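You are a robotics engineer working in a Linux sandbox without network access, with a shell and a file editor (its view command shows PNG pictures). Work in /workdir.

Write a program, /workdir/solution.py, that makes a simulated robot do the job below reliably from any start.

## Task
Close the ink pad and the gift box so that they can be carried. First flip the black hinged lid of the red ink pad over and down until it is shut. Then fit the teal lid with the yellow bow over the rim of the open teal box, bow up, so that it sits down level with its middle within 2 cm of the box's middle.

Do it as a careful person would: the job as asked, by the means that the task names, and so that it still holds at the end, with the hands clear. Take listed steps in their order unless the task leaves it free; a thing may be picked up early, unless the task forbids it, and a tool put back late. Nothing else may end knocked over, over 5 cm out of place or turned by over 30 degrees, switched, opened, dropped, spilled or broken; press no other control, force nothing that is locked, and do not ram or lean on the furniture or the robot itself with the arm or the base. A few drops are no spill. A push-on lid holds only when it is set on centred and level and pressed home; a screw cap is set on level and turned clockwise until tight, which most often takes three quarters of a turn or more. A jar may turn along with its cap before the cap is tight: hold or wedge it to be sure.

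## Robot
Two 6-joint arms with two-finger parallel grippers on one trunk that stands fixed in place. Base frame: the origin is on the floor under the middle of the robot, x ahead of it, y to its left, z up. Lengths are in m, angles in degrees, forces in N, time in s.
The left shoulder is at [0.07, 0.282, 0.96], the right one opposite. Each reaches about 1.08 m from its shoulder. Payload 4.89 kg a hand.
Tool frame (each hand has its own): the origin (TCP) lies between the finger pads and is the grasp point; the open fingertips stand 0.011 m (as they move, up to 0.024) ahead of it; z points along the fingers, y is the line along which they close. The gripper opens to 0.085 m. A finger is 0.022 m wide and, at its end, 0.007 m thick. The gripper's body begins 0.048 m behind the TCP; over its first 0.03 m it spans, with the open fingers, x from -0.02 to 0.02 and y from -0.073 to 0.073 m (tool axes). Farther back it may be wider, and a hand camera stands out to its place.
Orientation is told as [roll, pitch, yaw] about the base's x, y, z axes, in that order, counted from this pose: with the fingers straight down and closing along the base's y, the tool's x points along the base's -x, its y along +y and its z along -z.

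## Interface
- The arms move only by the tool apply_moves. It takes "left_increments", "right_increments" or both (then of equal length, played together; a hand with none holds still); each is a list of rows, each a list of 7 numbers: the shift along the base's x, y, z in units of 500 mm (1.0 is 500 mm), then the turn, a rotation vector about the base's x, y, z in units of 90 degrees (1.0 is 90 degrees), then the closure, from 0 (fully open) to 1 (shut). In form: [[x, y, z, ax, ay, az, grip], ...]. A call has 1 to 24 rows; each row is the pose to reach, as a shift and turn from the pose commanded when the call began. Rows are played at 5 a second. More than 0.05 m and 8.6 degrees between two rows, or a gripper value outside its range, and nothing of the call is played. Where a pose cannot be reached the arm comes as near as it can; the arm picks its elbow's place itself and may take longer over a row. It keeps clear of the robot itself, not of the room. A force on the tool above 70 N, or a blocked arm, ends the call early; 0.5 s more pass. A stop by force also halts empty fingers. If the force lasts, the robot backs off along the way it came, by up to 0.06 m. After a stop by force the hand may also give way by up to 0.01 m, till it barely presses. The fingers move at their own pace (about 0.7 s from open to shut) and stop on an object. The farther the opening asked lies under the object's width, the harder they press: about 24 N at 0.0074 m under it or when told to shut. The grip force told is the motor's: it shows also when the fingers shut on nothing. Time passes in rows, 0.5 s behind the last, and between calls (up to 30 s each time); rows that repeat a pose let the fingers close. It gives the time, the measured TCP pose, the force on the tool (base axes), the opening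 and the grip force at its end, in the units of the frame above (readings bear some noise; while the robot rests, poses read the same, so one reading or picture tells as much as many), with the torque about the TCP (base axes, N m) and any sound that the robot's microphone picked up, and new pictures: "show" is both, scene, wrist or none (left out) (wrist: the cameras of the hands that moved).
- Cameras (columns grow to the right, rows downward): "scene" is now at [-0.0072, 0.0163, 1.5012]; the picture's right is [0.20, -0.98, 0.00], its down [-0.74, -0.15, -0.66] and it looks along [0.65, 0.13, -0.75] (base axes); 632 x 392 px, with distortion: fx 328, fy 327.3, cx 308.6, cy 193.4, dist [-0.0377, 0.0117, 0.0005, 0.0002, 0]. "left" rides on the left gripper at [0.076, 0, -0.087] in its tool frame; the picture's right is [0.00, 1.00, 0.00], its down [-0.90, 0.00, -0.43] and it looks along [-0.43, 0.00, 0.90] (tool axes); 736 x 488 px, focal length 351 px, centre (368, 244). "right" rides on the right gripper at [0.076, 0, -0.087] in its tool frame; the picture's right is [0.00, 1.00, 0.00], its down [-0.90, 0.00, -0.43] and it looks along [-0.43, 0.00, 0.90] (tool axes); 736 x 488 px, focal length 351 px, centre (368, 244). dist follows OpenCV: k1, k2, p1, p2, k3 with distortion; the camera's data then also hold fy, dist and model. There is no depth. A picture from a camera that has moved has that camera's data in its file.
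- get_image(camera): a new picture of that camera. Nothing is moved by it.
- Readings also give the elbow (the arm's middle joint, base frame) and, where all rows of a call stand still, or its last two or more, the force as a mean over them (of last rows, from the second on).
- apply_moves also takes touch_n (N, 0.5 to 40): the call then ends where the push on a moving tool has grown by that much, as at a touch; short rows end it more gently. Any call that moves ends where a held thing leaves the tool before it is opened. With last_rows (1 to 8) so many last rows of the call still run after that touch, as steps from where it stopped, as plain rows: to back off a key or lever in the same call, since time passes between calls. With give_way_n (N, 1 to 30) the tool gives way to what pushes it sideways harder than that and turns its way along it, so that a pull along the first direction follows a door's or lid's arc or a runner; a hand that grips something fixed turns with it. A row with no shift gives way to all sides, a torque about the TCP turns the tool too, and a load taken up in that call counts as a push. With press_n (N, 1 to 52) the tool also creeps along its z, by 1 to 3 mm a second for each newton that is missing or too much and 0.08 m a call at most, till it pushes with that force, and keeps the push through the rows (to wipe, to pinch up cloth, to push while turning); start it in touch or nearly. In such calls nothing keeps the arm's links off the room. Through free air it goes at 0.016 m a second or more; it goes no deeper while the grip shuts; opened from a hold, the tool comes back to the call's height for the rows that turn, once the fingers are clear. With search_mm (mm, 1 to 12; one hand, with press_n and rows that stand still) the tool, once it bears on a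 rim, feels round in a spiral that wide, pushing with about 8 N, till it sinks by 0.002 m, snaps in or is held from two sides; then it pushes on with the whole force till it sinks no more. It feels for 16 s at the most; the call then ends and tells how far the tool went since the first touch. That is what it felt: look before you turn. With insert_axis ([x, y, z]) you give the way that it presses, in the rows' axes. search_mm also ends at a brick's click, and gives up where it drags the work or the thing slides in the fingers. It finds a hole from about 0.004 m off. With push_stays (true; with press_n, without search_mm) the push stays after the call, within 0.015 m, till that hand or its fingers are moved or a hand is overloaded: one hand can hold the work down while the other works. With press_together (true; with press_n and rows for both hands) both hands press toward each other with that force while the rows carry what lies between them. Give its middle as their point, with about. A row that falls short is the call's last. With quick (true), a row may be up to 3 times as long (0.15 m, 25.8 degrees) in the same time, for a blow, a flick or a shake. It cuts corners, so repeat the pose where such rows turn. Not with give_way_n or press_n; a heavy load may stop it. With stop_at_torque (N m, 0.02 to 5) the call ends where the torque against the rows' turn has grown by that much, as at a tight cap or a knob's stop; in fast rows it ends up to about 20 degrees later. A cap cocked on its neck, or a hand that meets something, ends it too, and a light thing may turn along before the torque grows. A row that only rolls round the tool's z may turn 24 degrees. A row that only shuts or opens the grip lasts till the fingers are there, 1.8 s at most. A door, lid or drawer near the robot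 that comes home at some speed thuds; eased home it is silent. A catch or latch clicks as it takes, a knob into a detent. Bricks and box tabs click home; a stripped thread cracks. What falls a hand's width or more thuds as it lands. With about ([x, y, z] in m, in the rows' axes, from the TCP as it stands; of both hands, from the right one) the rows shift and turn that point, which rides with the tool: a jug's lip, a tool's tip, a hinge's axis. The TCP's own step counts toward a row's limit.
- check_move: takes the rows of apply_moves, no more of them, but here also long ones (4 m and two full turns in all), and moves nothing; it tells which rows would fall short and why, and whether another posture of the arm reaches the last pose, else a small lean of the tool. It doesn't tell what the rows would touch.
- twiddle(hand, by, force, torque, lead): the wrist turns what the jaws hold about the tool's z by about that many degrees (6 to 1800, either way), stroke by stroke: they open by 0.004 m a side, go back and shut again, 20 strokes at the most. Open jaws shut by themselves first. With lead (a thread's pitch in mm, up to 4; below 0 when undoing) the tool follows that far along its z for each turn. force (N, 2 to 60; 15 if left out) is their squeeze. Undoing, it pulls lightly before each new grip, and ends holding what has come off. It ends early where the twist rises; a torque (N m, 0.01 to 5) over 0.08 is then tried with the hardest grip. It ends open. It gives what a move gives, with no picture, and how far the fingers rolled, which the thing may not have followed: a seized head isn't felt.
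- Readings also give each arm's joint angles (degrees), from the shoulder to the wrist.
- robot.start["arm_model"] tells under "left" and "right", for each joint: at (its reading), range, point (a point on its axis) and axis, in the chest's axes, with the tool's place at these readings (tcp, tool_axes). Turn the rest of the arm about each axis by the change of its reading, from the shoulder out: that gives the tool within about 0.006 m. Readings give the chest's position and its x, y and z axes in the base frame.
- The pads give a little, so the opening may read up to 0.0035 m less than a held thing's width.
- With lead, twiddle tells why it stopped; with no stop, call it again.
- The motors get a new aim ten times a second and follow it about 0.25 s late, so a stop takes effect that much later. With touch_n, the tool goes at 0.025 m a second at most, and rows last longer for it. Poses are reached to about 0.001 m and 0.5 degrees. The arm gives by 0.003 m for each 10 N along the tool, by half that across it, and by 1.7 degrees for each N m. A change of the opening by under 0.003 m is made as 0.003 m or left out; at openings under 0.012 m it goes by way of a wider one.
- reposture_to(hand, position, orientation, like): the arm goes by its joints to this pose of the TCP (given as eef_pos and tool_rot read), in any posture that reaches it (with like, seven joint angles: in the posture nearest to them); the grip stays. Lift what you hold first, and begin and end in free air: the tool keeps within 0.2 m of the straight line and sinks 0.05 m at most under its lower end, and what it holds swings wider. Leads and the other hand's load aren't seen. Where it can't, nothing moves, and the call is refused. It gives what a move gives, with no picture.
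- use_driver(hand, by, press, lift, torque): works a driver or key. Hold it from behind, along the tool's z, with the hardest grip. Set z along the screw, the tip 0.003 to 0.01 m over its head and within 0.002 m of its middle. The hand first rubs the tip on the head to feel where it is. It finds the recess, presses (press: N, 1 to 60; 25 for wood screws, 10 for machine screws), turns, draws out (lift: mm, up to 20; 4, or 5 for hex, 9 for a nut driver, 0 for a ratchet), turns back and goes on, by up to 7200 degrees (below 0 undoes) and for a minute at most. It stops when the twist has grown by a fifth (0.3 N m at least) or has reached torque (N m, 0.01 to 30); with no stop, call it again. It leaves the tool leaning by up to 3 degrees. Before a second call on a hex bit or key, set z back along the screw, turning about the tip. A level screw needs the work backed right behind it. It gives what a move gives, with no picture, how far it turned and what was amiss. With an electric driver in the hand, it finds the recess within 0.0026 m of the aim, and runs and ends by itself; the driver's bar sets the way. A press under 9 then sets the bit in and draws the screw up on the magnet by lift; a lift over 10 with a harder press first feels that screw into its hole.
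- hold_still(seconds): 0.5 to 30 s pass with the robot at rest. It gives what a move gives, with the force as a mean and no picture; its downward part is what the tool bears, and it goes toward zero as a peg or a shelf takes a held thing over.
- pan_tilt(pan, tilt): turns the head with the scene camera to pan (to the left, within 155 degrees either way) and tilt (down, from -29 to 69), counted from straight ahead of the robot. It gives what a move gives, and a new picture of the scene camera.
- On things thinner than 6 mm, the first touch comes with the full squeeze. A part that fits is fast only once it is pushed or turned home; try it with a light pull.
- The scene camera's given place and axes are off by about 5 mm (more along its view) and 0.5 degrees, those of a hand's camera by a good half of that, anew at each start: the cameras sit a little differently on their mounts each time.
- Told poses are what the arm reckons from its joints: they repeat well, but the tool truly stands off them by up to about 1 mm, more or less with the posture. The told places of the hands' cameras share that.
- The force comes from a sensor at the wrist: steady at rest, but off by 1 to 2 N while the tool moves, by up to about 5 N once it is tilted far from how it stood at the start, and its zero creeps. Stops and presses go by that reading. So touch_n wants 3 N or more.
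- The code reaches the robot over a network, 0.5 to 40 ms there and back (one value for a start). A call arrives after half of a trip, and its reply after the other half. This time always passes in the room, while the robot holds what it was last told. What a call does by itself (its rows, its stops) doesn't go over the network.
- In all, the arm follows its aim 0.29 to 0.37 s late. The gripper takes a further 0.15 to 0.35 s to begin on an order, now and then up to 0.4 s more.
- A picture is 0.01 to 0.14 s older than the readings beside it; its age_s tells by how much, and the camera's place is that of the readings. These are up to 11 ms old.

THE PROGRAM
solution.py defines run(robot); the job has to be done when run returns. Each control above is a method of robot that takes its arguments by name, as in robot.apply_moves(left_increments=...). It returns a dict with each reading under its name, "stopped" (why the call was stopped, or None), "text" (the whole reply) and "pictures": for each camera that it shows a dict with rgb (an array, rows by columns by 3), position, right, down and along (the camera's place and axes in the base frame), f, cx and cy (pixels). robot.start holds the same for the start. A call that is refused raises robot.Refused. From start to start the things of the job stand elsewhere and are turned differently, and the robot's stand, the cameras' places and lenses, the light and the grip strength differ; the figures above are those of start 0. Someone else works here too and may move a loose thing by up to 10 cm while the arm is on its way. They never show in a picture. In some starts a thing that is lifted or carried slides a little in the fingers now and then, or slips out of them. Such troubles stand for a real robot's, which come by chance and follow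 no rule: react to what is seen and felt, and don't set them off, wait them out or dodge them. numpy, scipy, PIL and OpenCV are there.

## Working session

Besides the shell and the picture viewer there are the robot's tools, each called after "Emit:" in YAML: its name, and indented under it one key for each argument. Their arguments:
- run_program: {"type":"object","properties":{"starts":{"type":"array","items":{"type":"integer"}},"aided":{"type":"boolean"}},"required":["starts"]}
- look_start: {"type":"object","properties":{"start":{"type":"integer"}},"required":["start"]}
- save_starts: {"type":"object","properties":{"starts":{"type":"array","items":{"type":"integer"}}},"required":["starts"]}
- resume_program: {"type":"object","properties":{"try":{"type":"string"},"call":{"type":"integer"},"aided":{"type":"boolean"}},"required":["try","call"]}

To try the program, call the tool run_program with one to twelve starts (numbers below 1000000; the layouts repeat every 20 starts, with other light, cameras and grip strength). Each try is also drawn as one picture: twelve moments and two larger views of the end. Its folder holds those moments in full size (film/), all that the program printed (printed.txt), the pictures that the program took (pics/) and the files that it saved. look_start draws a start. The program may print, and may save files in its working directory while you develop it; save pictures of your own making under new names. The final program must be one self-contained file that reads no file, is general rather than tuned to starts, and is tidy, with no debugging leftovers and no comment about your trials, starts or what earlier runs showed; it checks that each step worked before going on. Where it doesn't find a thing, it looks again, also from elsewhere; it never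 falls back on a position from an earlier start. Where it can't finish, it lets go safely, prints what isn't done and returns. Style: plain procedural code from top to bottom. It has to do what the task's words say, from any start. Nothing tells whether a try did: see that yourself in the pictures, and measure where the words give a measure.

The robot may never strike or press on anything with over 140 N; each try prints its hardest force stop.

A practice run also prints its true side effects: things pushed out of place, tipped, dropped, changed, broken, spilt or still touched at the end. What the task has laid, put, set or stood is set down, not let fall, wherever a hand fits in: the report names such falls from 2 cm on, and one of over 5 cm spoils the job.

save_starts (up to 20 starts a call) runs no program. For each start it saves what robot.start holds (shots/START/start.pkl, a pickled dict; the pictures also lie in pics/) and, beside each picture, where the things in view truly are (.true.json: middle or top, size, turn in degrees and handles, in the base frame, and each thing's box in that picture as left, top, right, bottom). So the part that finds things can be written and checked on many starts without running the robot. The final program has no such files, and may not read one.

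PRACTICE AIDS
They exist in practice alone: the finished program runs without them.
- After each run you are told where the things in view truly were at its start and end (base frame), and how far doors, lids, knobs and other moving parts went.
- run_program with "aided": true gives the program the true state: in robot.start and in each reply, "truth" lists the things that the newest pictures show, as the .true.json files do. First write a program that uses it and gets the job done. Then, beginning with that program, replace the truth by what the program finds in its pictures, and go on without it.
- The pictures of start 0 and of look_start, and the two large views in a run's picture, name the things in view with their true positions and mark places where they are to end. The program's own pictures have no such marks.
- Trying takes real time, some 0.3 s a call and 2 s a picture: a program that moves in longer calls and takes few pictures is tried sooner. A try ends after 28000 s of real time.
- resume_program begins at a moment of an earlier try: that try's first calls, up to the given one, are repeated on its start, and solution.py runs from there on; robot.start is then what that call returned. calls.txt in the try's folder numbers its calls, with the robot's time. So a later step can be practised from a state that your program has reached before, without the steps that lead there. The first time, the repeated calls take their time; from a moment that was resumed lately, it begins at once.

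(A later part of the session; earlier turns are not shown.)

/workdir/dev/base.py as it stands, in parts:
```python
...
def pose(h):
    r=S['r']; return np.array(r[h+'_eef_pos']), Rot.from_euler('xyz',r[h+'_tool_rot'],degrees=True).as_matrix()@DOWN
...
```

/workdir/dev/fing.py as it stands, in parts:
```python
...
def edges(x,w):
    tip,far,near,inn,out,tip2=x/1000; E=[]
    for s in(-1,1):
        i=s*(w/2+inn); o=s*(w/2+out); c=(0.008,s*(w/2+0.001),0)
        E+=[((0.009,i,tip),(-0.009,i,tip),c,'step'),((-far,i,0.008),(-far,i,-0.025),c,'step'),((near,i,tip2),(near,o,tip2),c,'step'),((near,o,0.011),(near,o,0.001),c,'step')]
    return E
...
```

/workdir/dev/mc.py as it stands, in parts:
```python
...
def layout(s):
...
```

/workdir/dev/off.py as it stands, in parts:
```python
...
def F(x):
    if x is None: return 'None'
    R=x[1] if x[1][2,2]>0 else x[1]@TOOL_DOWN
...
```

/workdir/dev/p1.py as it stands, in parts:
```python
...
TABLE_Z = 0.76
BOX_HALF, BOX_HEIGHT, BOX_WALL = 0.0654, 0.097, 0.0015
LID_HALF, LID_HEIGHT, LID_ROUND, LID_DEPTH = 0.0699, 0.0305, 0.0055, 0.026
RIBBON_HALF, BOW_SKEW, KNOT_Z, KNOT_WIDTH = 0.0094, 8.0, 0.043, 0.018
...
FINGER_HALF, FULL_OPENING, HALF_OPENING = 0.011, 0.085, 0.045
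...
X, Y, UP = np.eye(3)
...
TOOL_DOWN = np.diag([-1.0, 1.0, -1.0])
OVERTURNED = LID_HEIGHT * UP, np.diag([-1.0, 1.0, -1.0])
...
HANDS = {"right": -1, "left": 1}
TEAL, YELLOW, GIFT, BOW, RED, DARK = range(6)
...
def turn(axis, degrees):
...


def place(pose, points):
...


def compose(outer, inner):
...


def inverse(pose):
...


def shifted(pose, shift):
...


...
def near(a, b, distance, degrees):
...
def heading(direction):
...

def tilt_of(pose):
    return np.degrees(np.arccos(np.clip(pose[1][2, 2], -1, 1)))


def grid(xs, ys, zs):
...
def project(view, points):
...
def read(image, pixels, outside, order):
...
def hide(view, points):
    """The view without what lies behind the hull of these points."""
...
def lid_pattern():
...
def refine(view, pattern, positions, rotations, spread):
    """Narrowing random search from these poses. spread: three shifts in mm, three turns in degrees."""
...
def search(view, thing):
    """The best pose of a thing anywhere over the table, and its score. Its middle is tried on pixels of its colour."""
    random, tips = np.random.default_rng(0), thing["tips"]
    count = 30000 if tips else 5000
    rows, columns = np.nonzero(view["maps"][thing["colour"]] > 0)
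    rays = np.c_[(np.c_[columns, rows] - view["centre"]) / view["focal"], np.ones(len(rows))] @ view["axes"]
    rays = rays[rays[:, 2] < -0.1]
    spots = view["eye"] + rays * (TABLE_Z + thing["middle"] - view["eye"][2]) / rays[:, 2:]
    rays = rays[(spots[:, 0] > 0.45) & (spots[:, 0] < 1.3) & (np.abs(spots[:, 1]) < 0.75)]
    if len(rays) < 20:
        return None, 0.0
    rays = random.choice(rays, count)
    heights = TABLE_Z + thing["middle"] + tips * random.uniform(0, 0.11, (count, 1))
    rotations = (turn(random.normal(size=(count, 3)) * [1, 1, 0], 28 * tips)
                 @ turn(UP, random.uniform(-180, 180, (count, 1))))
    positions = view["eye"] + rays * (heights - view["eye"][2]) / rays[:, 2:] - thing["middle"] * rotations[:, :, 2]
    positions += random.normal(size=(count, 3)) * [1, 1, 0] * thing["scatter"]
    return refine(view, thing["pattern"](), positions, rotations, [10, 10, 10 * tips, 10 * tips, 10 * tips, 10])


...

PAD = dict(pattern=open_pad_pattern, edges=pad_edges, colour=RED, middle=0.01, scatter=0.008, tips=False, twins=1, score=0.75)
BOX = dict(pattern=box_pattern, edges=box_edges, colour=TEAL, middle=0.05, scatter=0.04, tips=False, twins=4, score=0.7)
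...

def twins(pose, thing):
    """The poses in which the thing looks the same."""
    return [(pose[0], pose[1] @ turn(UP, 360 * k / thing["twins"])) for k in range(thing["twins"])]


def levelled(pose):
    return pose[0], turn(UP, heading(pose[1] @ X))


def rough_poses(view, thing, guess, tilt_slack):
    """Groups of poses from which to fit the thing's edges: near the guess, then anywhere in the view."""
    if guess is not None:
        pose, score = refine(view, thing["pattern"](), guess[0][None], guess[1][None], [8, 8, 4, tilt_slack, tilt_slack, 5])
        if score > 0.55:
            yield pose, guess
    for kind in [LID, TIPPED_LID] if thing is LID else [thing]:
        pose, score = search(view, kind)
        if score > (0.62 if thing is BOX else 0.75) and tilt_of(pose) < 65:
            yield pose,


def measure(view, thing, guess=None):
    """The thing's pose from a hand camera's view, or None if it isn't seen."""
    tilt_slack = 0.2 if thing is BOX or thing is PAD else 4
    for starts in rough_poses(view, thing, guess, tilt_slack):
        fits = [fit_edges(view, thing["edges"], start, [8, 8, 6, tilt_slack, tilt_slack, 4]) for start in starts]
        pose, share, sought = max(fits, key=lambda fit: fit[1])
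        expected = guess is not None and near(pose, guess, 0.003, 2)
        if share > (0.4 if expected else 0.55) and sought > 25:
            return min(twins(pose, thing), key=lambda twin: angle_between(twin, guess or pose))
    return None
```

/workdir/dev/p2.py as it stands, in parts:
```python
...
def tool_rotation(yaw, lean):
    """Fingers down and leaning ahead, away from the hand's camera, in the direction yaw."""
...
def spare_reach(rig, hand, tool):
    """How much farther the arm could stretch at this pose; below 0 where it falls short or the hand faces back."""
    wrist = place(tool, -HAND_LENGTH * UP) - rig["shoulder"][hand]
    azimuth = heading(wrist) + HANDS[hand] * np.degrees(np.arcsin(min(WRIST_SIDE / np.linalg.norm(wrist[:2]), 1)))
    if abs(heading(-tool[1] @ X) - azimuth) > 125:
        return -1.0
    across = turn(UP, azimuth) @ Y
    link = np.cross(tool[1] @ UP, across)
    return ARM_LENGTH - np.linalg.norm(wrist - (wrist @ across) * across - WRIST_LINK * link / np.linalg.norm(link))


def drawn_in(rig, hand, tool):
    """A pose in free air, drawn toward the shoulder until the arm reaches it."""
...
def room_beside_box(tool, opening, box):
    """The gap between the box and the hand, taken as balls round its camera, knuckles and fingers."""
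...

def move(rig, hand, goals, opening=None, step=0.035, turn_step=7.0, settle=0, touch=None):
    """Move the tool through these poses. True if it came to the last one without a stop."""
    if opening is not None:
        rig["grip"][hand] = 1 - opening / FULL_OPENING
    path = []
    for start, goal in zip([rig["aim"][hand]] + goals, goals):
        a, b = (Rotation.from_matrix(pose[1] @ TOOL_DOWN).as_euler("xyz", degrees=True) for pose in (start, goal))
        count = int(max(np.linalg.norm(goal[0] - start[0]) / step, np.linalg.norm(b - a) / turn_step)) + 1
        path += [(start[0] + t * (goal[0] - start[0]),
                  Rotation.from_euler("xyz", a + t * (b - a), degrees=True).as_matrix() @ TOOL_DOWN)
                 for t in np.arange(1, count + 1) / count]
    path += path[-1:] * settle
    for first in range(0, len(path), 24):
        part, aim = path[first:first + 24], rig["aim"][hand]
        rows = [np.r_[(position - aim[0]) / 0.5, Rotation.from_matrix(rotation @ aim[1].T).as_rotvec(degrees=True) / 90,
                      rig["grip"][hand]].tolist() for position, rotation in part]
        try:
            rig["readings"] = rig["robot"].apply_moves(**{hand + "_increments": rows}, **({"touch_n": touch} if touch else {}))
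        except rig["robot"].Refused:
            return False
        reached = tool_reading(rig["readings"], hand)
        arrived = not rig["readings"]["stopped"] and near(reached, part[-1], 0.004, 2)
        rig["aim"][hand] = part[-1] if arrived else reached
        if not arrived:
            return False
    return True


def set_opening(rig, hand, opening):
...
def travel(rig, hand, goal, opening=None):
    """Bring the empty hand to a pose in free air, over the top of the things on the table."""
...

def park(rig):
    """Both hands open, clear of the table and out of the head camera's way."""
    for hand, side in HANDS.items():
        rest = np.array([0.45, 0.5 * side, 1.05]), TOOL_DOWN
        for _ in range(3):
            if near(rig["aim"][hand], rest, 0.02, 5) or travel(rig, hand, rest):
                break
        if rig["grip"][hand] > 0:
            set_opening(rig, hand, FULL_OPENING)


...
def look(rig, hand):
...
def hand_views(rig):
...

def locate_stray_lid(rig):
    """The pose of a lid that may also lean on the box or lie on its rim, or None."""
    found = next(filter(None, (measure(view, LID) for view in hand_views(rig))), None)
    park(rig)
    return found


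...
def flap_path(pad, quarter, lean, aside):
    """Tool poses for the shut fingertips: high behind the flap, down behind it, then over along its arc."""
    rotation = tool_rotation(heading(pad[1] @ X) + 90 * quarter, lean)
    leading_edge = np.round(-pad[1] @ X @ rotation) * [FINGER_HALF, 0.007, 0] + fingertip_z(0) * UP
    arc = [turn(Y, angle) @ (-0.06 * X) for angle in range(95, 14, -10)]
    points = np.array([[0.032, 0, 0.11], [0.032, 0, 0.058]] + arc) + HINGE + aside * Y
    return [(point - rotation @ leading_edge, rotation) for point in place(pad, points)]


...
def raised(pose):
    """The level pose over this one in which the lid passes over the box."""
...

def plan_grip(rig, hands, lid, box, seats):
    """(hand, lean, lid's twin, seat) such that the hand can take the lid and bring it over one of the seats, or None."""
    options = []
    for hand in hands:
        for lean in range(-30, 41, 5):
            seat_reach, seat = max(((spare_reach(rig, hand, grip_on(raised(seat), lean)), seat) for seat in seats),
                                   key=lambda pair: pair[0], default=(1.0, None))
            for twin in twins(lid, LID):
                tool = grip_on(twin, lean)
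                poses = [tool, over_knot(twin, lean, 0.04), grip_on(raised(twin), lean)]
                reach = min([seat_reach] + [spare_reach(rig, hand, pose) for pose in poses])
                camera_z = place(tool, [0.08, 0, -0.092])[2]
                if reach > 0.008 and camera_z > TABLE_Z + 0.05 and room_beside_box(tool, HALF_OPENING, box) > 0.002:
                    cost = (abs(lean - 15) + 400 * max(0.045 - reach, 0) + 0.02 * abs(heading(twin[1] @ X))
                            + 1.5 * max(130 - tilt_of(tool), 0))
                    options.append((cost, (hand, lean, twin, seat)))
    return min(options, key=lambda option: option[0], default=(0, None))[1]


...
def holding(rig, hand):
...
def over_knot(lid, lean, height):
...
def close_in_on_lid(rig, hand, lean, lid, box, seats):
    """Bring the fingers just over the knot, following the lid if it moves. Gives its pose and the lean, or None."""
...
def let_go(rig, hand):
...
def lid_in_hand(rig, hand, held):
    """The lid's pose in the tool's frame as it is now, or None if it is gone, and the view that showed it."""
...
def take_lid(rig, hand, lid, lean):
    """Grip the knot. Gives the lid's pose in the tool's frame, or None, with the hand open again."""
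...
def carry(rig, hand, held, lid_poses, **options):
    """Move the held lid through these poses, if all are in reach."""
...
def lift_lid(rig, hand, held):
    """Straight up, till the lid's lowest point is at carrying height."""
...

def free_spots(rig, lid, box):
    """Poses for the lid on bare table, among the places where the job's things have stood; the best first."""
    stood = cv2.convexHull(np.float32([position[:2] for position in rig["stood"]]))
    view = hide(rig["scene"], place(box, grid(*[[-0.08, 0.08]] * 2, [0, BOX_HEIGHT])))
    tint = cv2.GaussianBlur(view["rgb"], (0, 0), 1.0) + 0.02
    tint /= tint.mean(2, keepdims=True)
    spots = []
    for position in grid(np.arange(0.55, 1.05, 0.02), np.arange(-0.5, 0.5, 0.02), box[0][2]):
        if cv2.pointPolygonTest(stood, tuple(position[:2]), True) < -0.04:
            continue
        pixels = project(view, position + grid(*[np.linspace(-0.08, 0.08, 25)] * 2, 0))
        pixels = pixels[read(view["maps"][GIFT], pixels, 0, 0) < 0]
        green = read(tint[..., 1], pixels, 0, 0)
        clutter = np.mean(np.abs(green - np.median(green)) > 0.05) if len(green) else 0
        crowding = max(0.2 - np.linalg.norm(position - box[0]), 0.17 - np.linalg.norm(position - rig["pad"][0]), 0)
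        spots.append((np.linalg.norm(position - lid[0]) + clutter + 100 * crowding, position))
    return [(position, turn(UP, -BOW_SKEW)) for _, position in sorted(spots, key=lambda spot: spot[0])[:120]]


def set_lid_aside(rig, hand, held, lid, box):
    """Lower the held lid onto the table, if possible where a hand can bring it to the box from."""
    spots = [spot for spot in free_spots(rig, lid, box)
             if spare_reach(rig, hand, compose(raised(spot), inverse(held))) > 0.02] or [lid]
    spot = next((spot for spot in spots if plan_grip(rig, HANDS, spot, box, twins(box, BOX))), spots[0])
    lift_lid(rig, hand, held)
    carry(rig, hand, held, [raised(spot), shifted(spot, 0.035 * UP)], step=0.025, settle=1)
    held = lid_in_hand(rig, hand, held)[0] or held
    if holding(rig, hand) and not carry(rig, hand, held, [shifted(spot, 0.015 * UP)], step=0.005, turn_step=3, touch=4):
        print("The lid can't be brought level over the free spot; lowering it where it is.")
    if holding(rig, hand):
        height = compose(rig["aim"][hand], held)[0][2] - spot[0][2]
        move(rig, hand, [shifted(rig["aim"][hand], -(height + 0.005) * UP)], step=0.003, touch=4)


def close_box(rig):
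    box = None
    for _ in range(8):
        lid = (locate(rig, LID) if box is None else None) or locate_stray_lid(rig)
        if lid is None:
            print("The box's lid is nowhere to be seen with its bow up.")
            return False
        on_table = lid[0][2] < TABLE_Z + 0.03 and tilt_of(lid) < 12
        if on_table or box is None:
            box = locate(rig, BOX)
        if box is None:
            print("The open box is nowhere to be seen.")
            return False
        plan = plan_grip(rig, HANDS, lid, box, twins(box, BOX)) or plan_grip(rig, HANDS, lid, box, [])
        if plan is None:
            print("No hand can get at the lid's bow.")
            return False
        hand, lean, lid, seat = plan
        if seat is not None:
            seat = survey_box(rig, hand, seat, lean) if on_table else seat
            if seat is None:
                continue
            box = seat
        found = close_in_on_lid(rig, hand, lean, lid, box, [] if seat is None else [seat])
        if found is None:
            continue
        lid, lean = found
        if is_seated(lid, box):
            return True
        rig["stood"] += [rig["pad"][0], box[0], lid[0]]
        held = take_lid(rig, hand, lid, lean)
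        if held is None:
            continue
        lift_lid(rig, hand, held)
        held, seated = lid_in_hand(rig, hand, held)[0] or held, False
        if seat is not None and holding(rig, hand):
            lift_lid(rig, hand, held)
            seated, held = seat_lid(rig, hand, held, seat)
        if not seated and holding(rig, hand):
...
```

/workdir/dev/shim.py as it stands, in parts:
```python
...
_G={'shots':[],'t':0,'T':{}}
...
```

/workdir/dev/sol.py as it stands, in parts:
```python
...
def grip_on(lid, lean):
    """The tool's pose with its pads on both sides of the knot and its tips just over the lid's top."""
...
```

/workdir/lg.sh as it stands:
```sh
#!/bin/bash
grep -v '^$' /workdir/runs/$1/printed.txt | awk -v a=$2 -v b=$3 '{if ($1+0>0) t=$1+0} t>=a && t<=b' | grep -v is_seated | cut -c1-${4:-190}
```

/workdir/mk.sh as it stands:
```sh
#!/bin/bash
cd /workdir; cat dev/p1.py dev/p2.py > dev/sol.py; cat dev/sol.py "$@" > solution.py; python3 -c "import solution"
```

```bash
cd /workdir; python3 - <<'E'
p=open('dev/p1.py').read()
a=p.index('PAD = dict('); b=p.index('def twins')
p=p[:a]+'''# A thing is sought with its middle on pixels of its colour, scattered round them, and tilted if it tips.
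# It looks the same in so many twin poses, and counts as seen above this pattern score and this share of its edges.
PAD = dict(pattern=open_pad_pattern, edges=pad_edges, colour=RED, middle=0.01, scatter=0.008, tips=False,
           twins=1, score=0.75, share=0.55)
BOX = dict(pattern=box_pattern, edges=box_edges, colour=TEAL, middle=0.05, scatter=0.04, tips=False,
           twins=4, score=0.65, share=0.55)
LID = dict(pattern=lid_pattern, edges=lid_edges, colour=TEAL, middle=0.025, scatter=0.02, tips=False,
           twins=2, score=0.62, share=0.55)
TIPPED_LID = dict(LID, colour=BOW, middle=KNOT_Z, scatter=0.0, tips=True, score=0.75)
UPTURNED_LID = dict(LID, pattern=upturned_lid_pattern, edges=upturned_lid_edges, tips=True, twins=4, score=0.92, share=0.8)


'''+p[b:]
p=p.replace('if score > (0.62 if thing is BOX else 0.75) and','if score > kind["score"] and')
p=p.replace('if share > (0.4 if expected else 0.55) and','if share > thing["share"] - 0.15 * expected and')
p=p.replace(", and its score. Its middle is tried on pixels of its colour.",", and its score.")
open('dev/p1.py','w').write(p)
p=open('dev/p2.py').read()
p=p.replace('''def locate_stray_lid(rig):
    """The pose of a lid that may also lean on the box or lie on its rim, or None."""
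    found = next(filter(None, (measure(view, LID) for view in hand_views(rig))), None)''','''def locate_closely(rig, thing):
    """The pose of a thing that may also lean on the box or lie on its rim, or None if no hand sees it."""
    found = next(filter(None, (measure(view, thing) for view in hand_views(rig))), None)''')
p=p.replace("range(-30, 41, 5)","range(-30, 51, 5)")
p=p.replace("camera_z > TABLE_Z + 0.05 and","camera_z > TABLE_Z + 0.048 and")
a=p.index('def close_box'); b=p.index('        plan = plan_grip(rig, HANDS, lid, box, twins(box, BOX)) or')
p=p[:a]+'''def pinch_wall(rig, hand, upturned, box):
    """Grip an outer wall of the lid that lies bow down. Gives the lid's pose in the tool's frame, or None."""
    pinch = np.array([-0.005, HANDS[hand] * (LID_HALF - 0.0015), LID_HEIGHT + 0.005]), tool_rotation(0, 45)
    upturned = max(twins(upturned, UPTURNED_LID), key=lambda twin: min(
        spare_reach(rig, hand, compose(twin, pinch)) / 5, room_beside_box(compose(twin, pinch), HALF_OPENING, box)))
    travel(rig, hand, over_knot(upturned, 5, 0.13), FULL_OPENING)
    for height in (0.07, 0.07):
        upturned = measure(look(rig, hand), UPTURNED_LID, upturned)
        if upturned is None:
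            return None
        move(rig, hand, [drawn_in(rig, hand, over_knot(upturned, 5, height))], settle=2)
    tool = compose(upturned, pinch)
    if move(rig, hand, [shifted(tool, 0.07 * UP), shifted(tool, 0.035 * upturned[1] @ UP)], HALF_OPENING, step=0.02):
        move(rig, hand, [tool], step=0.005, touch=4)
    if near(rig["aim"][hand], tool, 0.008, 4):
        set_opening(rig, hand, 0.0)
        return compose(inverse(pinch), OVERTURNED)
    let_go(rig, hand)
    return None


def take_over(rig, hand, lid, box):
    """Grip the knot of the lid that the other hand holds up. Gives the lid's pose in the tool's frame, or None."""
    ways = [compose(lid, (np.zeros(3), turn(UP, angle))) for angle in range(0, 360, 90)]
    travel(rig, hand, over_knot(max(ways, key=lambda way: way[1][2, 0]), -10, 0.13))
    view = look(rig, hand)
    lid, _ = refine(view, lid_pattern(), *map(np.array, zip(*ways)), [8, 8, 8, 4, 4, 4])
    lid = measure(view, LID, lid)
    plan = lid and plan_grip(rig, [hand], lid, box, [])
    found = plan and close_in_on_lid(rig, *plan[:3], box, [])
    return found and take_lid(rig, hand, *found)


def turn_lid_over(rig, upturned, box):
    """One hand holds the lid up by a wall with its bow toward the robot; the other takes it and sets it down bow up."""
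    giver, taker = sorted(HANDS, key=lambda hand: HANDS[hand] * (box[0][1] - upturned[0][1]))
    pinched = pinch_wall(rig, giver, upturned, box)
    if pinched is None:
        return
    down = rig["aim"][giver]
    lifted = shifted(down, 0.17 * UP)
    offered = np.array([0.73, 0.07 * HANDS[giver], TABLE_Z + 0.22]), tool_rotation(0, -55)
    held = None
    if move(rig, giver, [lifted, drawn_in(rig, giver, offered)], step=0.02, turn_step=5, settle=2):
        held = take_over(rig, taker, compose(rig["aim"][giver], pinched), box)
    if held is None:
        park(rig, [taker])
        move(rig, giver, [lifted, shifted(down, 0.04 * UP)], step=0.02, turn_step=5)
        move(rig, giver, [down], step=0.005, touch=4)
        let_go(rig, giver)
        return
    set_opening(rig, giver, HALF_OPENING)
    clear = shifted(rig["aim"][giver], -0.05 * rig["aim"][giver][1] @ UP + 0.02 * UP)
    move(rig, giver, [clear, shifted(clear, 0.2 * HANDS[giver] * Y)], step=0.02)
    park(rig, [giver])
    set_lid_aside(rig, taker, held, (np.r_[upturned[0][:2], TABLE_Z], np.eye(3)), box)
    let_go(rig, taker)


def close_box(rig):
    box = None
    for _ in range(10):
        lid = (locate(rig, LID) if box is None else None) or locate_closely(rig, LID)
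        on_table = lid is not None and lid[0][2] < TABLE_Z + 0.03 and tilt_of(lid) < 12
        if on_table or box is None:
            box = locate(rig, BOX)
        if box is None:
            print("The open box is nowhere to be seen.")
            return False
        if lid is None:
            upturned = locate_closely(rig, UPTURNED_LID)
            if upturned is None:
                print("The box's lid is nowhere to be seen.")
                return False
            turn_lid_over(rig, upturned, box)
            continue
'''+p[b:]
p=p.replace('''def park(rig):
    """Both hands open, clear of the table and out of the head camera's way."""
    for hand, side in HANDS.items():
        rest = np.array([0.45, 0.5 * side, 1.05]), TOOL_DOWN''','''def park(rig, hands=HANDS):
    """The hands open, clear of the table and out of the head camera's way."""
    for hand in hands:
        rest = np.array([0.45, 0.5 * HANDS[hand], 1.05]), TOOL_DOWN''')
p=p.replace('''        rig["stood"] += [rig["pad"][0], box[0], lid[0]]
''','''        rig["stood"] += [box[0], lid[0]]
''')
p=p.replace('for position in rig["stood"]]','for position in rig["stood"] + [rig["pad"][0], box[0], lid[0]]]')
open('dev/p2.py','w').write(p)
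E
cat > dev/resume.py <<'E'

# ---- development: begin at the box
_run0=_run
def shut_pad(rig):
    t=[t for s in _G['shots'] for t in s['truth'] if t['name']=='ink pad lid']+[t for t in rig['robot'].start['truth'] if t['name']=='ink pad lid']
    rig['pad']=(np.r_[t[0]['centre'][:2],TABLE_Z],np.eye(3)); return True
_loc=locate
def locate(rig,thing): return None if thing is LID else _loc(rig,thing)
def _run(robot):
    robot.start=dict(robot.start,pictures={h:robot.r.get_image(camera=h)['pictures'][h] for h in HANDS})
    _run0(robot)
E
./mk.sh dev/shim.py dev/resume.py; python3 - <<'E'
import sys; sys.path.insert(0,'/workdir/dev')
from mc import *
rig,lid,box,T=layout(18)
for x in (0.65,0.7,0.73):
  for y in (0.07,0.15,0.25):
    o=np.array([x, -y, TABLE_Z + 0.22]), tool_rotation(0, -55)
    print(x,y,round(spare_reach(rig,'right',o),3),round(spare_reach(rig,'right',shifted(o,-0.05*o[1]@UP+0.02*UP)),3))
E
```

```text
0.65 0.07 -0.011 -0.063
0.65 0.15 0.016 -0.037
0.65 0.25 0.041 -0.013
0.7 0.07 -0.056 -0.107
0.7 0.15 -0.03 -0.083
0.7 0.25 -0.006 -0.06
0.73 0.07 -0.083 -0.134
0.73 0.15 -0.058 -0.11
0.73 0.25 -0.035 -0.088
```

```bash
cd /workdir; python3 - <<'E'
import sys; sys.path.insert(0,'/workdir/dev')
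from mc import *
rig,lid,box,T=layout(18)
pinch = np.array([-0.005, -(LID_HALF - 0.0015), LID_HEIGHT + 0.005]), tool_rotation(0, 45)
for yaw in (-45,-60,-70):
 for x,y in ((0.7,0.15),(0.7,0.2),(0.73,0.2)):
    o=np.array([x, -y, TABLE_Z + 0.22]), tool_rotation(yaw, -55)
    l=compose(o,compose(inverse(pinch),OVERTURNED))
    ways = [compose(l, (np.zeros(3), turn(UP, angle))) for angle in (0,90)]
    print(yaw,x,y,round(spare_reach(rig,'right',o),3),round(spare_reach(rig,'right',shifted(o,-0.05*o[1]@UP)),3),np.round(l[0],2),[(p and (p[1],F(grip_on(p[2],p[1])))) for p in [plan_grip(rig,['left'],w,box,[]) for w in ways]])
E
```

```text
-45 0.7 0.15 0.072 0.037 [ 0.74 -0.1   0.98] [(5, '<704.3 -57.8 984.6|-57.3 -80.6 13.3>'), (15, '<701.0 -60.0 986.6|-78.2 5.0 61.2>')]
-45 0.7 0.2 0.075 0.039 [ 0.74 -0.15  0.98] [(10, '<703.5 -107.3 983.4|-89.3 -82.1 45.7>'), (-10, '<708.1 -108.7 985.0|-81.4 9.5 36.4>')]
-45 0.73 0.2 0.047 0.011 [ 0.77 -0.15  0.98] [(15, '<732.9 -106.9 982.1|-58.3 80.7 -101.6>'), None]
-60 0.7 0.15 0.127 0.099 [ 0.76 -0.11  0.98] [(5, '<728.0 -62.1 984.6|-57.3 -80.6 -1.7>'), (15, '<724.3 -63.3 986.6|-78.2 5.0 46.2>')]
-60 0.7 0.2 0.127 0.097 [ 0.76 -0.16  0.98] [(15, '<726.9 -110.9 982.1|-58.3 80.7 -116.6>'), (20, '<722.8 -113.8 986.9|-77.8 4.0 51.1>')]
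-60 0.73 0.2 0.099 0.069 [ 0.79 -0.16  0.98] [(15, '<756.9 -110.9 982.1|-58.3 80.7 -116.6>'), (45, '<746.5 -119.4 987.8|-77.3 -1.5 75.5>')]
-70 0.7 0.15 0.169 0.145 [ 0.76 -0.12  0.98] [(10, '<742.4 -67.5 983.4|-89.3 -82.1 20.7>'), (15, '<739.0 -68.8 986.6|-78.2 5.0 36.2>')]
-70 0.7 0.2 0.168 0.142 [ 0.76 -0.17  0.98] [(15, '<741.9 -116.9 982.1|-58.3 80.7 -126.6>'), (20, '<737.4 -119.1 986.9|-77.8 4.0 41.1>')]
-70 0.73 0.2 0.139 0.114 [ 0.79 -0.17  0.98] [(15, '<771.9 -116.9 982.1|-58.3 80.7 -126.6>'), (35, '<762.9 -121.2 987.5|-77.2 0.7 55.8>')]
```

```bash
cd /workdir; python3 - <<'E'
p=open('dev/p1.py').read()
p=p.replace('''def tilt_of(pose):''','''def yaw_of(rotation):
    """The turn about the vertical that is left once the tilt is taken out."""
    return heading([rotation[0, 0] + rotation[1, 1], rotation[1, 0] - rotation[0, 1]])


def levelled(pose):
    return pose[0], turn(UP, yaw_of(pose[1]))


def tilt_of(pose):''')
p=p.replace('''def levelled(pose):
    return pose[0], turn(UP, heading(pose[1] @ X))


''','')
open('dev/p1.py','w').write(p)
p=open('dev/p2.py').read()
p=p.replace("abs(heading(-tool[1] @ X) - azimuth)","abs(yaw_of(tool[1] @ TOOL_DOWN) - azimuth)")
p=p.replace("heading(twin[1] @ X)","yaw_of(twin[1])").replace("heading(pad[1] @ X)","yaw_of(pad[1])")
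a=p.index("def move("); b=p.index("    path += path[-1:] * settle")
p=p[:a]+'''def steps_between(start, goal, step, turn_step):
    """Tool poses up to the goal. Yaw and tilt change evenly, so that the hand never turns round by its back."""
    ends = []
    for position, rotation in (start, goal):
        yaw = yaw_of(rotation @ TOOL_DOWN)
        ends.append(np.r_[position, yaw, Rotation.from_matrix(turn(UP, -yaw) @ rotation @ TOOL_DOWN).as_rotvec(degrees=True)])
    change = ends[1] - ends[0]
    count = int(max(np.linalg.norm(change[:3]) / step, (abs(change[3]) + np.linalg.norm(change[4:])) / turn_step)) + 1
    return [(row[:3], turn(UP, row[3]) @ turn(row[4:], 1) @ TOOL_DOWN) for row in np.linspace(*ends, count + 1)[1:]]


def move(rig, hand, goals, opening=None, step=0.035, turn_step=7.5, settle=0, touch=None):
    """Move the tool through these poses. True if it came to the last one without a stop."""
    if opening is not None:
        rig["grip"][hand] = 1 - opening / FULL_OPENING
    path = []
    for start, goal in zip([rig["aim"][hand]] + goals, goals):
        path += steps_between(start, goal, step, turn_step)
'''+p[b:]
p=p.replace("offered = np.array([0.73, 0.07 * HANDS[giver], TABLE_Z + 0.22]), tool_rotation(0, -55)","offered = np.array([0.69, 0.17 * HANDS[giver], TABLE_Z + 0.22]), tool_rotation(55 * HANDS[giver], -70)")
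p=p.replace("[clear, shifted(clear, 0.2 * HANDS[giver] * Y)]","[clear, shifted(clear, 0.22 * HANDS[giver] * Y)]")
p=p.replace("by a wall with its bow toward the robot; the other takes it and sets it down bow up.","by a wall; the other takes it by the knot and sets it down bow up.")
open('dev/p2.py','w').write(p)
E
./mk.sh dev/shim.py dev/resume.py; python3 - <<'E'
import sys; sys.path.insert(0,'/workdir/dev')
from mc import *
rig,lid,box,T=layout(18)
pinch = np.array([-0.005, -(LID_HALF - 0.0015), LID_HEIGHT + 0.005]), tool_rotation(0, 45)
o=np.array([0.69, -0.17, TABLE_Z + 0.22]), tool_rotation(-55, -70)
l=compose(o,compose(inverse(pinch),OVERTURNED))
ways = [compose(l, (np.zeros(3), turn(UP, angle))) for angle in (0,90)]
print(round(spare_reach(rig,'right',o),3),round(spare_reach(rig,'right',shifted(o,-0.05*o[1]@UP-0.22*Y)),3),np.round(l[0],2),[(p and (p[1],F(grip_on(p[2],p[1])))) for p in [plan_grip(rig,['left'],w,box,[]) for w in ways]])
E
```

```text
0.09 0.028 [ 0.74 -0.13  0.98] [(5, '<712.2 -82.7 1000.6|-20.2 -68.6 -32.7>'), (15, '<708.8 -84.6 1002.7|-63.8 0.7 51.9>')]
```

Emit:
resume_program:
  try: "010_start18"
  call: 46
  aided: true

```text
start 18: the program ran to its end; ended at 263 s after 96 calls; force stops 0; side effects: none; picture: runs/016_start18/film.png
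truly, at the start (base frame, m): ink pad lid middle [0.848, 0.24, 0.803], turned to 100.3 degrees (shut 0.0, open 180.0); box lid middle [0.78, -0.224, 0.786], turned 42.0 degrees; gift box middle [0.729, -0.015, 0.808], turned 9.0 degrees; ink pad middle [0.802, 0.24, 0.766], turned -90.0 degrees
truly, at the end (base frame, m): ink pad lid middle [0.8, 0.24, 0.773], turned to -0.0 degrees (shut 0.0, open 180.0); box lid middle [0.692, -0.022, 0.857], turned 106.0 degrees; gift box middle [0.692, -0.023, 0.808], turned 16.0 degrees
truly, parts that move: ink pad lid turns from 0 (shut) to 180 (open) degrees: 100.3 at the start, -0 to 100.3 on the way, -0 at the end; green envelope end turns from 0 (shut) to 70 (open) degrees: 0.1 at the start, 0.1 to 0.1 on the way, 0.1 at the end; green envelope end turns from 0 (shut) to 70 (open) degrees: -0.6 at the start, -0.6 to -0.6 on the way, -0.6 at the end; green envelope end turns from 0 (shut) to 70 (open) degrees: 0.1 at the start, 0.1 to 0.1 on the way, 0.1 at the end; orange envelope flap turns from 0 (shut) to 178 (open) degrees: -0 at the start, -0 to -0 on the way, -0 at the end; orange envelope end turns from 0 (shut) to 70 (open) degrees: -0.6 at the start, -0.6 to -0.6 on the way, -0.6 at the end; orange envelope end turns from 0 (shut) to 70 (open) degrees: -0.6 at the start, -0.6 to -0.6 on the way, -0.6 at the end; orange envelope end turns from 0 (shut) to 70 (open) degrees: 0.1 at the start, 0.1 to 0.1 on the way, 0.1 at the end
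```

```bash
cd /workdir; ./lg.sh 016_start18 118 500 170 | grep -v search | head -60
```

```text
120.6 pic 11 left 
120.6 measure LID -> None 
127.1 pic 12 scene 
131.4 pic 13 right 
131.4 measure . -> <781.6 -216.5 775.3|-2.6 -6.5 -165.3> ((0.948,58))
140.1 pic 14 right 
140.1 measure . -> <780.8 -217.3 781.2|0.3 0.1 15.1> ((0.979,95),(1,96))
141.8 pic 15 right 
141.8 measure . -> <782.6 -217.1 780.1|-0.2 1.8 14.6> ((0.884,112),(0.894,113))
165.7 pic 16 left  TRUE box lid ([0.731, -0.108, 0.989], 125.0, 67)
165.7 measure LID -> <744.9 -129.6 979.3|0.5 67.3 124.6> ((0.928,111),(0.937,111))
165.7 plan_grip -> (left,5,<744.9 -129.6 979.3|-0.5 -67.3 -55.4>,None) 
167.9 pic 17 left 
167.9 measure LID -> <745.9 -130.7 980.4|-0.4 -68.0 -55.4> ((0.932,118),(0.933,119))
167.9 plan_grip -> (left,10,<745.9 -130.7 980.4|-0.4 -68.0 -55.4>,None) 
171.1 pic 18 left 
171.1 measure LID -> <745.8 -129.9 980.2|-0.2 -67.0 -55.0> ((0.887,160),(0.894,160))
171.1 close_in_on_lid left -> (<745.8 -129.9 980.2|-0.2 -67.0 -55.0>,10) 
175.6 pic 19 left  TRUE box lid ([0.73, -0.108, 0.989], 125.0, 67)
175.6 measure LID -> <745.0 -130.0 980.1|-0.1 -67.1 -55.0> ((0.794,160),(0.8,160))
175.6 lid_in_hand -> (<7.7 -0.6 56.9|1.3 9.8 8.1>,.) 
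175.6 take_lid -> <7.7 -0.6 56.9|1.3 9.8 8.1> 
194.2 pic 20 left  TRUE box lid ([0.821, 0.1, 0.826], 172.0, 36) TRUE gift box ([0.691, -0.023, 0.808], 16.0, 0)
194.2 measure LID -> None 
194.2 lid_in_hand -> (None,.) 
196.3 STOP stopped in row 3 (left hand): the force on the tool changed by as much as was asked; the commanded pose now li [([0.8278, 0.1007, 0.8577], 0.018)]
The lid can't be brought level over the free spot; lowering it where it is.
197.3 STOP stopped in row 3 (left hand): the force on the tool changed by as much as was asked; the commanded pose now li [([0.8282, 0.1008, 0.8579], 0.018)]
197.3 set_lid_aside -> None 
212.0 pic 21 right  TRUE box lid ([0.814, 0.101, 0.786], 180.0, 0)
212.0 measure LID -> <816.3 101.0 759.1|0.2 -0.5 -0.6> ((0.75,48))
217.4 pic 22 scene 
217.4 plan_grip -> (left,15,<816.3 101.0 759.1|0.2 -0.5 -0.6>,<693.2 -29.1 760.0|0.0 0.0 -75.2>) 
222.4 pic 23 left 
222.4 measure BOX -> <692.1 -21.3 760.6|0.2 0.2 -74.2> ((1,106),(1,106))
224.1 pic 24 left 
224.1 measure BOX -> <690.8 -22.7 760.4|-0.3 -0.4 -74.2> ((0.837,135),(0.825,137))
224.1 survey_box -> <690.8 -22.7 760.4|-0.3 -0.4 -74.2> 
228.0 pic 25 left 
228.0 measure LID -> <814.6 100.9 759.7|-0.2 0.6 -0.6> ((0.95,120),(0.95,120))
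228.0 plan_grip -> (left,15,<814.6 100.9 759.7|0.0 0.0 -0.6>,<690.8 -22.7 760.4|-0.3 -0.4 -74.2>) 
231.2 pic 26 left 
231.2 measure LID -> <814.8 100.7 759.7|0.0 0.1 -0.5> ((0.895,162),(0.895,162))
231.2 close_in_on_lid left -> (<814.8 100.7 759.7|0.0 0.1 -0.5>,15) 
235.9 pic 27 left  TRUE box lid ([0.815, 0.1, 0.786], 180.0, 0)
235.9 measure LID -> <814.9 100.3 760.1|-0.1 0.0 -0.4> ((0.845,161),(0.84,162))
235.9 lid_in_hand -> (<10.9 -0.4 56.9|2.2 14.9 8.2>,.) 
235.9 take_lid -> <10.9 -0.4 56.9|2.2 14.9 8.2> 
238.2 pic 28 left  TRUE box lid ([0.814, 0.1, 0.912], 180.0, 0)
238.2 measure LID -> <814.4 100.2 885.5|-0.2 0.1 -0.4> ((0.89,163),(0.89,163))
238.2 lid_in_hand -> (<11.6 -0.5 57.3|2.3 15.0 8.1>,.) 
242.5 pic 29 left  TRUE box lid ([0.692, -0.03, 0.913], 106.0, 1)
242.5 measure LID -> <691.7 -29.3 887.3|-0.2 -0.4 -73.8> ((0.834,163),(0.834,163))
242.5 lid_in_hand -> (<11.3 -1.5 57.0|2.4 14.6 7.7>,.) 
242.5 box_under_lid -> <690.8 -22.7 760.4|-0.3 -0.4 -74.2> ((1,53))
244.5 pic 30 left  TRUE box lid ([0.685, -0.018, 0.903], 106.0, 6)
244.5 measure LID -> <686.9 -19.2 877.2|4.0 -4.5 -74.3> ((0.706,163),(0.699,163))
244.5 lid_in_hand -> (<11.6 -1.5 57.1|2.3 14.7 7.7>,.) 
251.7 STOP stopped in row 10 (left hand): the force on the tool changed by as much as was asked; the commanded pose now l [([0.6904, -0.0181, 0.8881], 0.018)]
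251.7 pic 31 left  TRUE box lid ([0.692, -0.022, 0.856], 106.0, 0) TRUE gift box ([0.692, -0.023, 0.808], 16.0, 0)
```

```bash
cd /workdir; python3 - <<'E'
p=open('dev/p2.py').read()
a=p.index('def free_spots'); b=p.index('def pinch_wall')
p=p[:a]+'''def free_spots(rig, lid, box):
    """Poses for the lid clear of box and pad, among the places where the job's things have stood; near and bare ones first."""
    stood = cv2.convexHull(np.float32([position[:2] for position in rig["stood"] + [rig["pad"][0], box[0], lid[0]]]))
    view = hide(rig["scene"], place(box, grid(*[[-0.08, 0.08]] * 2, [0, BOX_HEIGHT])))
    tint = cv2.GaussianBlur(view["rgb"], (0, 0), 1.0) + 0.02
    green = tint[..., 1] / tint.mean(2)
    footprint = grid(*[np.linspace(-0.09, 0.09, 25)] * 2, 0)
    spots = []
    for position in grid(np.arange(0.55, 1.05, 0.02), np.arange(-0.5, 0.5, 0.02), box[0][2]):
        if cv2.pointPolygonTest(stood, tuple(position[:2]), True) < -0.03:
            continue
        for yaw in (0, -30, 30):
            spot = position, turn(UP, yaw - BOW_SKEW)
            area = place(spot, footprint)
            if min(np.abs(place(inverse(thing), area)).max(1).min() for thing in (box, rig["pad"])) < BOX_HALF:
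                continue
            pixels = project(view, area)
            shades = read(green, pixels[read(view["maps"][GIFT], pixels, 0, 0) < 0], 0, 0)
            clutter = np.mean(np.abs(shades - np.median(shades)) > 0.05) if len(shades) else 0
            spots.append((np.linalg.norm(position - lid[0]) + clutter, spot))
    return [spot for _, spot in sorted(spots, key=lambda pair: pair[0])]


def set_lid_aside(rig, hand, held, lid, box):
    """Lower the held lid onto the table, if possible where a hand can bring it to the box from."""
    spots = [spot for spot in free_spots(rig, lid, box)
             if spare_reach(rig, hand, compose(raised(spot), inverse(held))) > 0.015] or [lid]
    spot = next((spot for spot in spots if plan_grip(rig, HANDS, spot, box, twins(box, BOX), 0.025)), spots[0])
    lift_lid(rig, hand, held)
    carry(rig, hand, held, [raised(spot)], step=0.025, settle=1)
    held = lid_in_hand(rig, hand, held)[0] or held
    if holding(rig, hand):
        carry(rig, hand, held, [raised(spot), shifted(spot, 0.02 * UP)], step=0.005, turn_step=3, touch=5)
        height = compose(rig["aim"][hand], held)[0][2] - spot[0][2]
        move(rig, hand, [shifted(rig["aim"][hand], -(height + 0.005) * UP)], step=0.003, touch=4)


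'''+p[b:]
p=p.replace('def plan_grip(rig, hands, lid, box, seats):','def plan_grip(rig, hands, lid, box, seats, reserve=0.0):')
p=p.replace("[spare_reach(rig, hand, pose) for pose in poses])","[spare_reach(rig, hand, pose) - reserve for pose in poses])")
p=p.replace("def take_over(rig, hand, lid, box):","def take_over(rig, hand, lid, box, spot):")
p=p.replace("plan_grip(rig, [hand], lid, box, [])\n    found = plan and close_in_on_lid(rig, *plan[:3], box, [])","plan_grip(rig, [hand], lid, box, [spot])\n    found = plan and close_in_on_lid(rig, *plan[:3], box, [spot])")
p=p.replace("    held = None\n    if move(rig, giver","    spot = np.r_[upturned[0][:2], TABLE_Z], turn(UP, 30 * HANDS[giver] - BOW_SKEW)\n    held = None\n    if move(rig, giver")
p=p.replace("pinched), box)","pinched), box, spot)").replace("held, (np.r_[upturned[0][:2], TABLE_Z], np.eye(3)), box)","held, spot, box)")
open('dev/p2.py','w').write(p)
E
./mk.sh dev/shim.py dev/resume.py; tail -qn1 runs/014_start{34,36,38}/calls.txt | cut -c1-40
```

```text
72 135.4 s apply_moves
67 123.5 s apply_moves
63 120.7 s apply_moves
```

Emit:
resume_program:
  try: "014_start34"
  call: 72
  aided: true

```text
start 34: the program ran to its end; ended at 325 s after 99 calls; force stops 0; side effects: none; picture: runs/017_start34/film.png
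truly, at the start (base frame, m): ink pad lid middle [0.848, 0.14, 0.803], turned to 100.3 degrees (shut 0.0, open 180.0); box lid middle [0.788, -0.325, 0.786], turned -72.0 degrees; gift box middle [0.694, -0.072, 0.808], turned -15.0 degrees; green envelope end middle [0.946, -0.279, 0.76], turned to 0.1 degrees (shut 0.0, open 70.0); ink pad middle [0.802, 0.14, 0.766], turned -90.0 degrees; gift envelope middle [1.02, -0.275, 0.76], turned 3.0 degrees
truly, at the end (base frame, m): ink pad lid middle [0.8, 0.14, 0.773], turned to -0.0 degrees (shut 0.0, open 180.0); box lid middle [0.693, -0.072, 0.857], turned -14.0 degrees; gift box middle [0.694, -0.072, 0.808], turned -15.0 degrees
truly, parts that move: ink pad lid turns from 0 (shut) to 180 (open) degrees: 100.3 at the start, -0 to 100.3 on the way, -0 at the end; green envelope end turns from 0 (shut) to 70 (open) degrees: 0.1 at the start, 0.1 to 0.1 on the way, 0.1 at the end; orange envelope end turns from 0 (shut) to 70 (open) degrees: -0.6 at the start, -0.6 to -0.6 on the way, -0.6 at the end; orange envelope end turns from 0 (shut) to 70 (open) degrees: 0.1 at the start, 0.1 to 0.1 on the way, 0.1 at the end; green envelope end turns from 0 (shut) to 70 (open) degrees: 0.1 at the start, 0.1 to 0.1 on the way, 0.1 at the end; green envelope end turns from 0 (shut) to 70 (open) degrees: -0.6 at the start, -0.6 to -0.6 on the way, -0.6 at the end; orange envelope end turns from 0 (shut) to 70 (open) degrees: -0.6 at the start, -0.6 to -0.6 on the way, -0.6 at the end; orange envelope flap turns from 0 (shut) to 178 (open) degrees: -0 at the start, -0 to -0 on the way, -0 at the end
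```

Emit:
resume_program:
  try: "014_start36"
  call: 67
  aided: true

```text
start 36: the program ran to its end; ended at 312 s after 99 calls; force stops 0; side effects: none; picture: runs/018_start36/film.png
truly, at the start (base frame, m): ink pad lid middle [0.898, 0.19, 0.803], turned to 100.3 degrees (shut 0.0, open 180.0); box lid middle [0.875, -0.27, 0.786], turned 2.0 degrees; gift box middle [0.833, 0.011, 0.808], turned -113.0 degrees; ink pad middle [0.852, 0.19, 0.766], turned -90.0 degrees; craft glue bottle middle [0.978, 0.285, 0.772], turned -20.0 degrees; craft glue nozzle middle [0.993, 0.328, 0.772], turned -20.0 degrees; quilled triangle middle [1.021, 0.493, 0.762], turned -90.0 degrees
truly, at the end (base frame, m): ink pad lid middle [0.85, 0.19, 0.773], turned to -0.0 degrees (shut 0.0, open 180.0); box lid middle [0.832, 0.011, 0.857], turned 158.0 degrees; gift box middle [0.833, 0.011, 0.808], turned -113.0 degrees
truly, parts that move: ink pad lid turns from 0 (shut) to 180 (open) degrees: 100.3 at the start, -0 to 100.3 on the way, -0 at the end; orange envelope end turns from 0 (shut) to 70 (open) degrees: -0.6 at the start, -0.6 to -0.6 on the way, -0.6 at the end; orange envelope end turns from 0 (shut) to 70 (open) degrees: 0.1 at the start, 0.1 to 0.1 on the way, 0.1 at the end; green envelope end turns from 0 (shut) to 70 (open) degrees: 0.1 at the start, 0.1 to 0.1 on the way, 0.1 at the end; orange envelope end turns from 0 (shut) to 70 (open) degrees: -0.6 at the start, -0.6 to -0.6 on the way, -0.6 at the end; green envelope end turns from 0 (shut) to 70 (open) degrees: 0.1 at the start, 0.1 to 0.1 on the way, 0.1 at the end; green envelope end turns from 0 (shut) to 70 (open) degrees: -0.6 at the start, -0.6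 to -0.6 on the way, -0.6 at the end; orange envelope flap turns from 0 (shut) to 178 (open) degrees: -0 at the start, -0 to -0 on the way, -0 at the end
```

```bash
cd /workdir; N=900 python3 ev.py 017 018
```

```text
017_start34 Done: th 222.2:box lid->([0.728, -0.106, 0.987], -55.0, 65) 258.0:set_lid_aside 298.0:slide[-9. -1.  2. -1. -9. -1.] 313.9:touch
018_start36 Done: th 209.0:box lid->([0.731, -0.11, 0.991], 126.0, 68) 244.2:touch 244.2:set_lid_aside 300.1:touch
```

View /workdir/runs/017_start34/film.png

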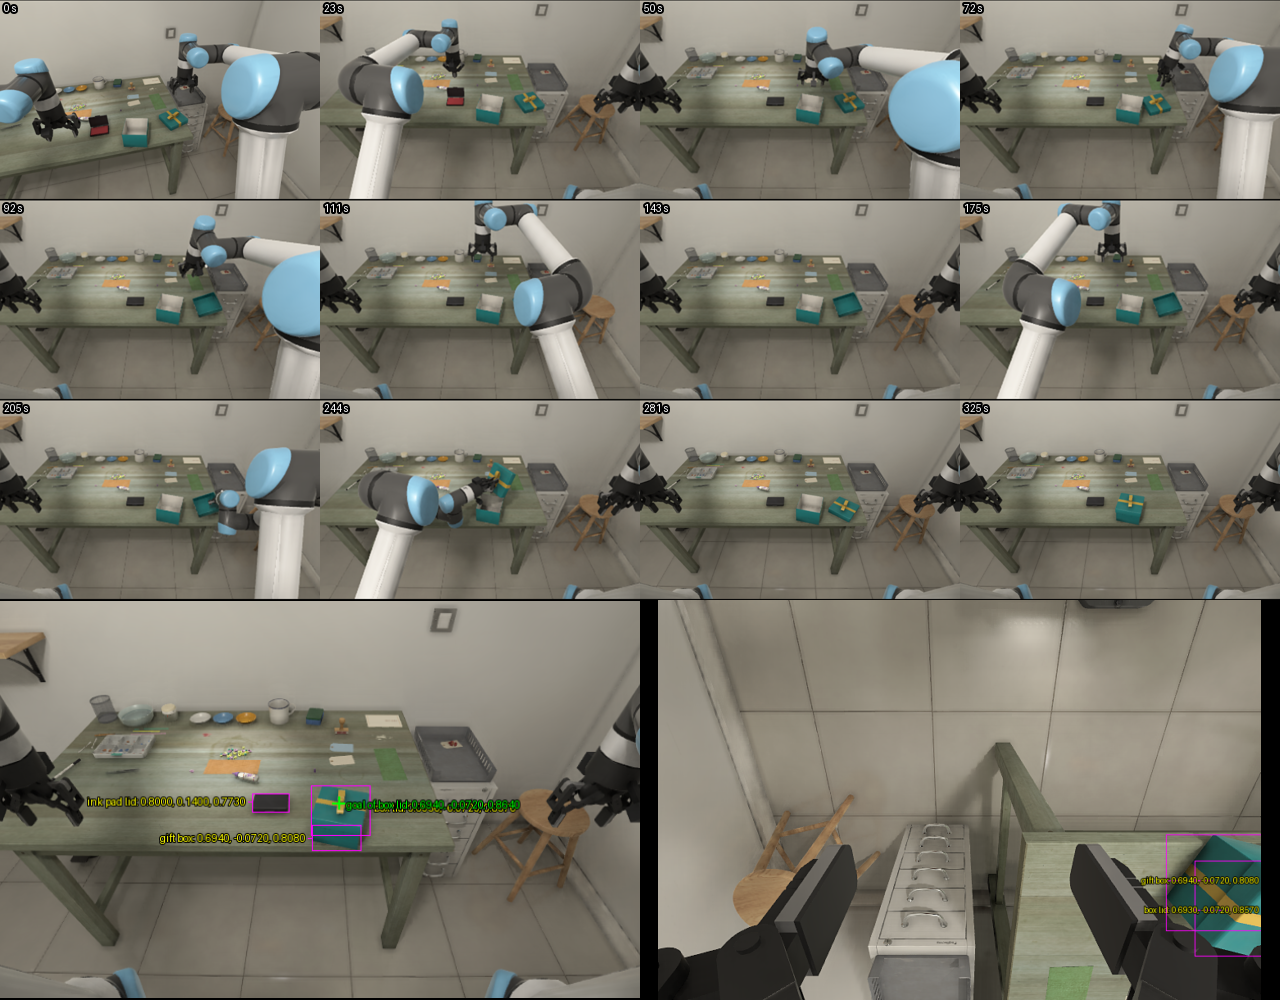

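```bash
cd /workdir; ./lg.sh 017_start34 222 275 170 | grep -v search | grep -E 'plan|take|TRUE|STOP|in_hand|aside'
```

```text
222.2 pic 17 left  TRUE box lid ([0.728, -0.106, 0.987], -55.0, 65)
222.2 plan_grip -> (left,25,<743.2 -126.4 975.7|-1.3 -66.0 -55.1>,<740.6 -302.9 760.0|0.0 0.0 -38.0>) 
225.1 plan_grip -> (left,25,<744.0 -126.3 975.8|0.0 -65.4 -55.1>,<740.6 -302.9 760.0|0.0 0.0 -38.0>) 
233.2 lid_in_hand -> (<18.0 0.1 56.1|3.8 24.6 8.7>,.) 
233.2 take_lid -> <18.0 0.1 56.1|3.8 24.6 8.7> 
249.9 pic 21 left  TRUE box lid ([0.727, -0.279, 0.916], -38.0, 0)
249.9 lid_in_hand -> (<19.6 0.4 55.1|3.4 24.7 8.7>,.) 
258.0 set_lid_aside -> None 
```

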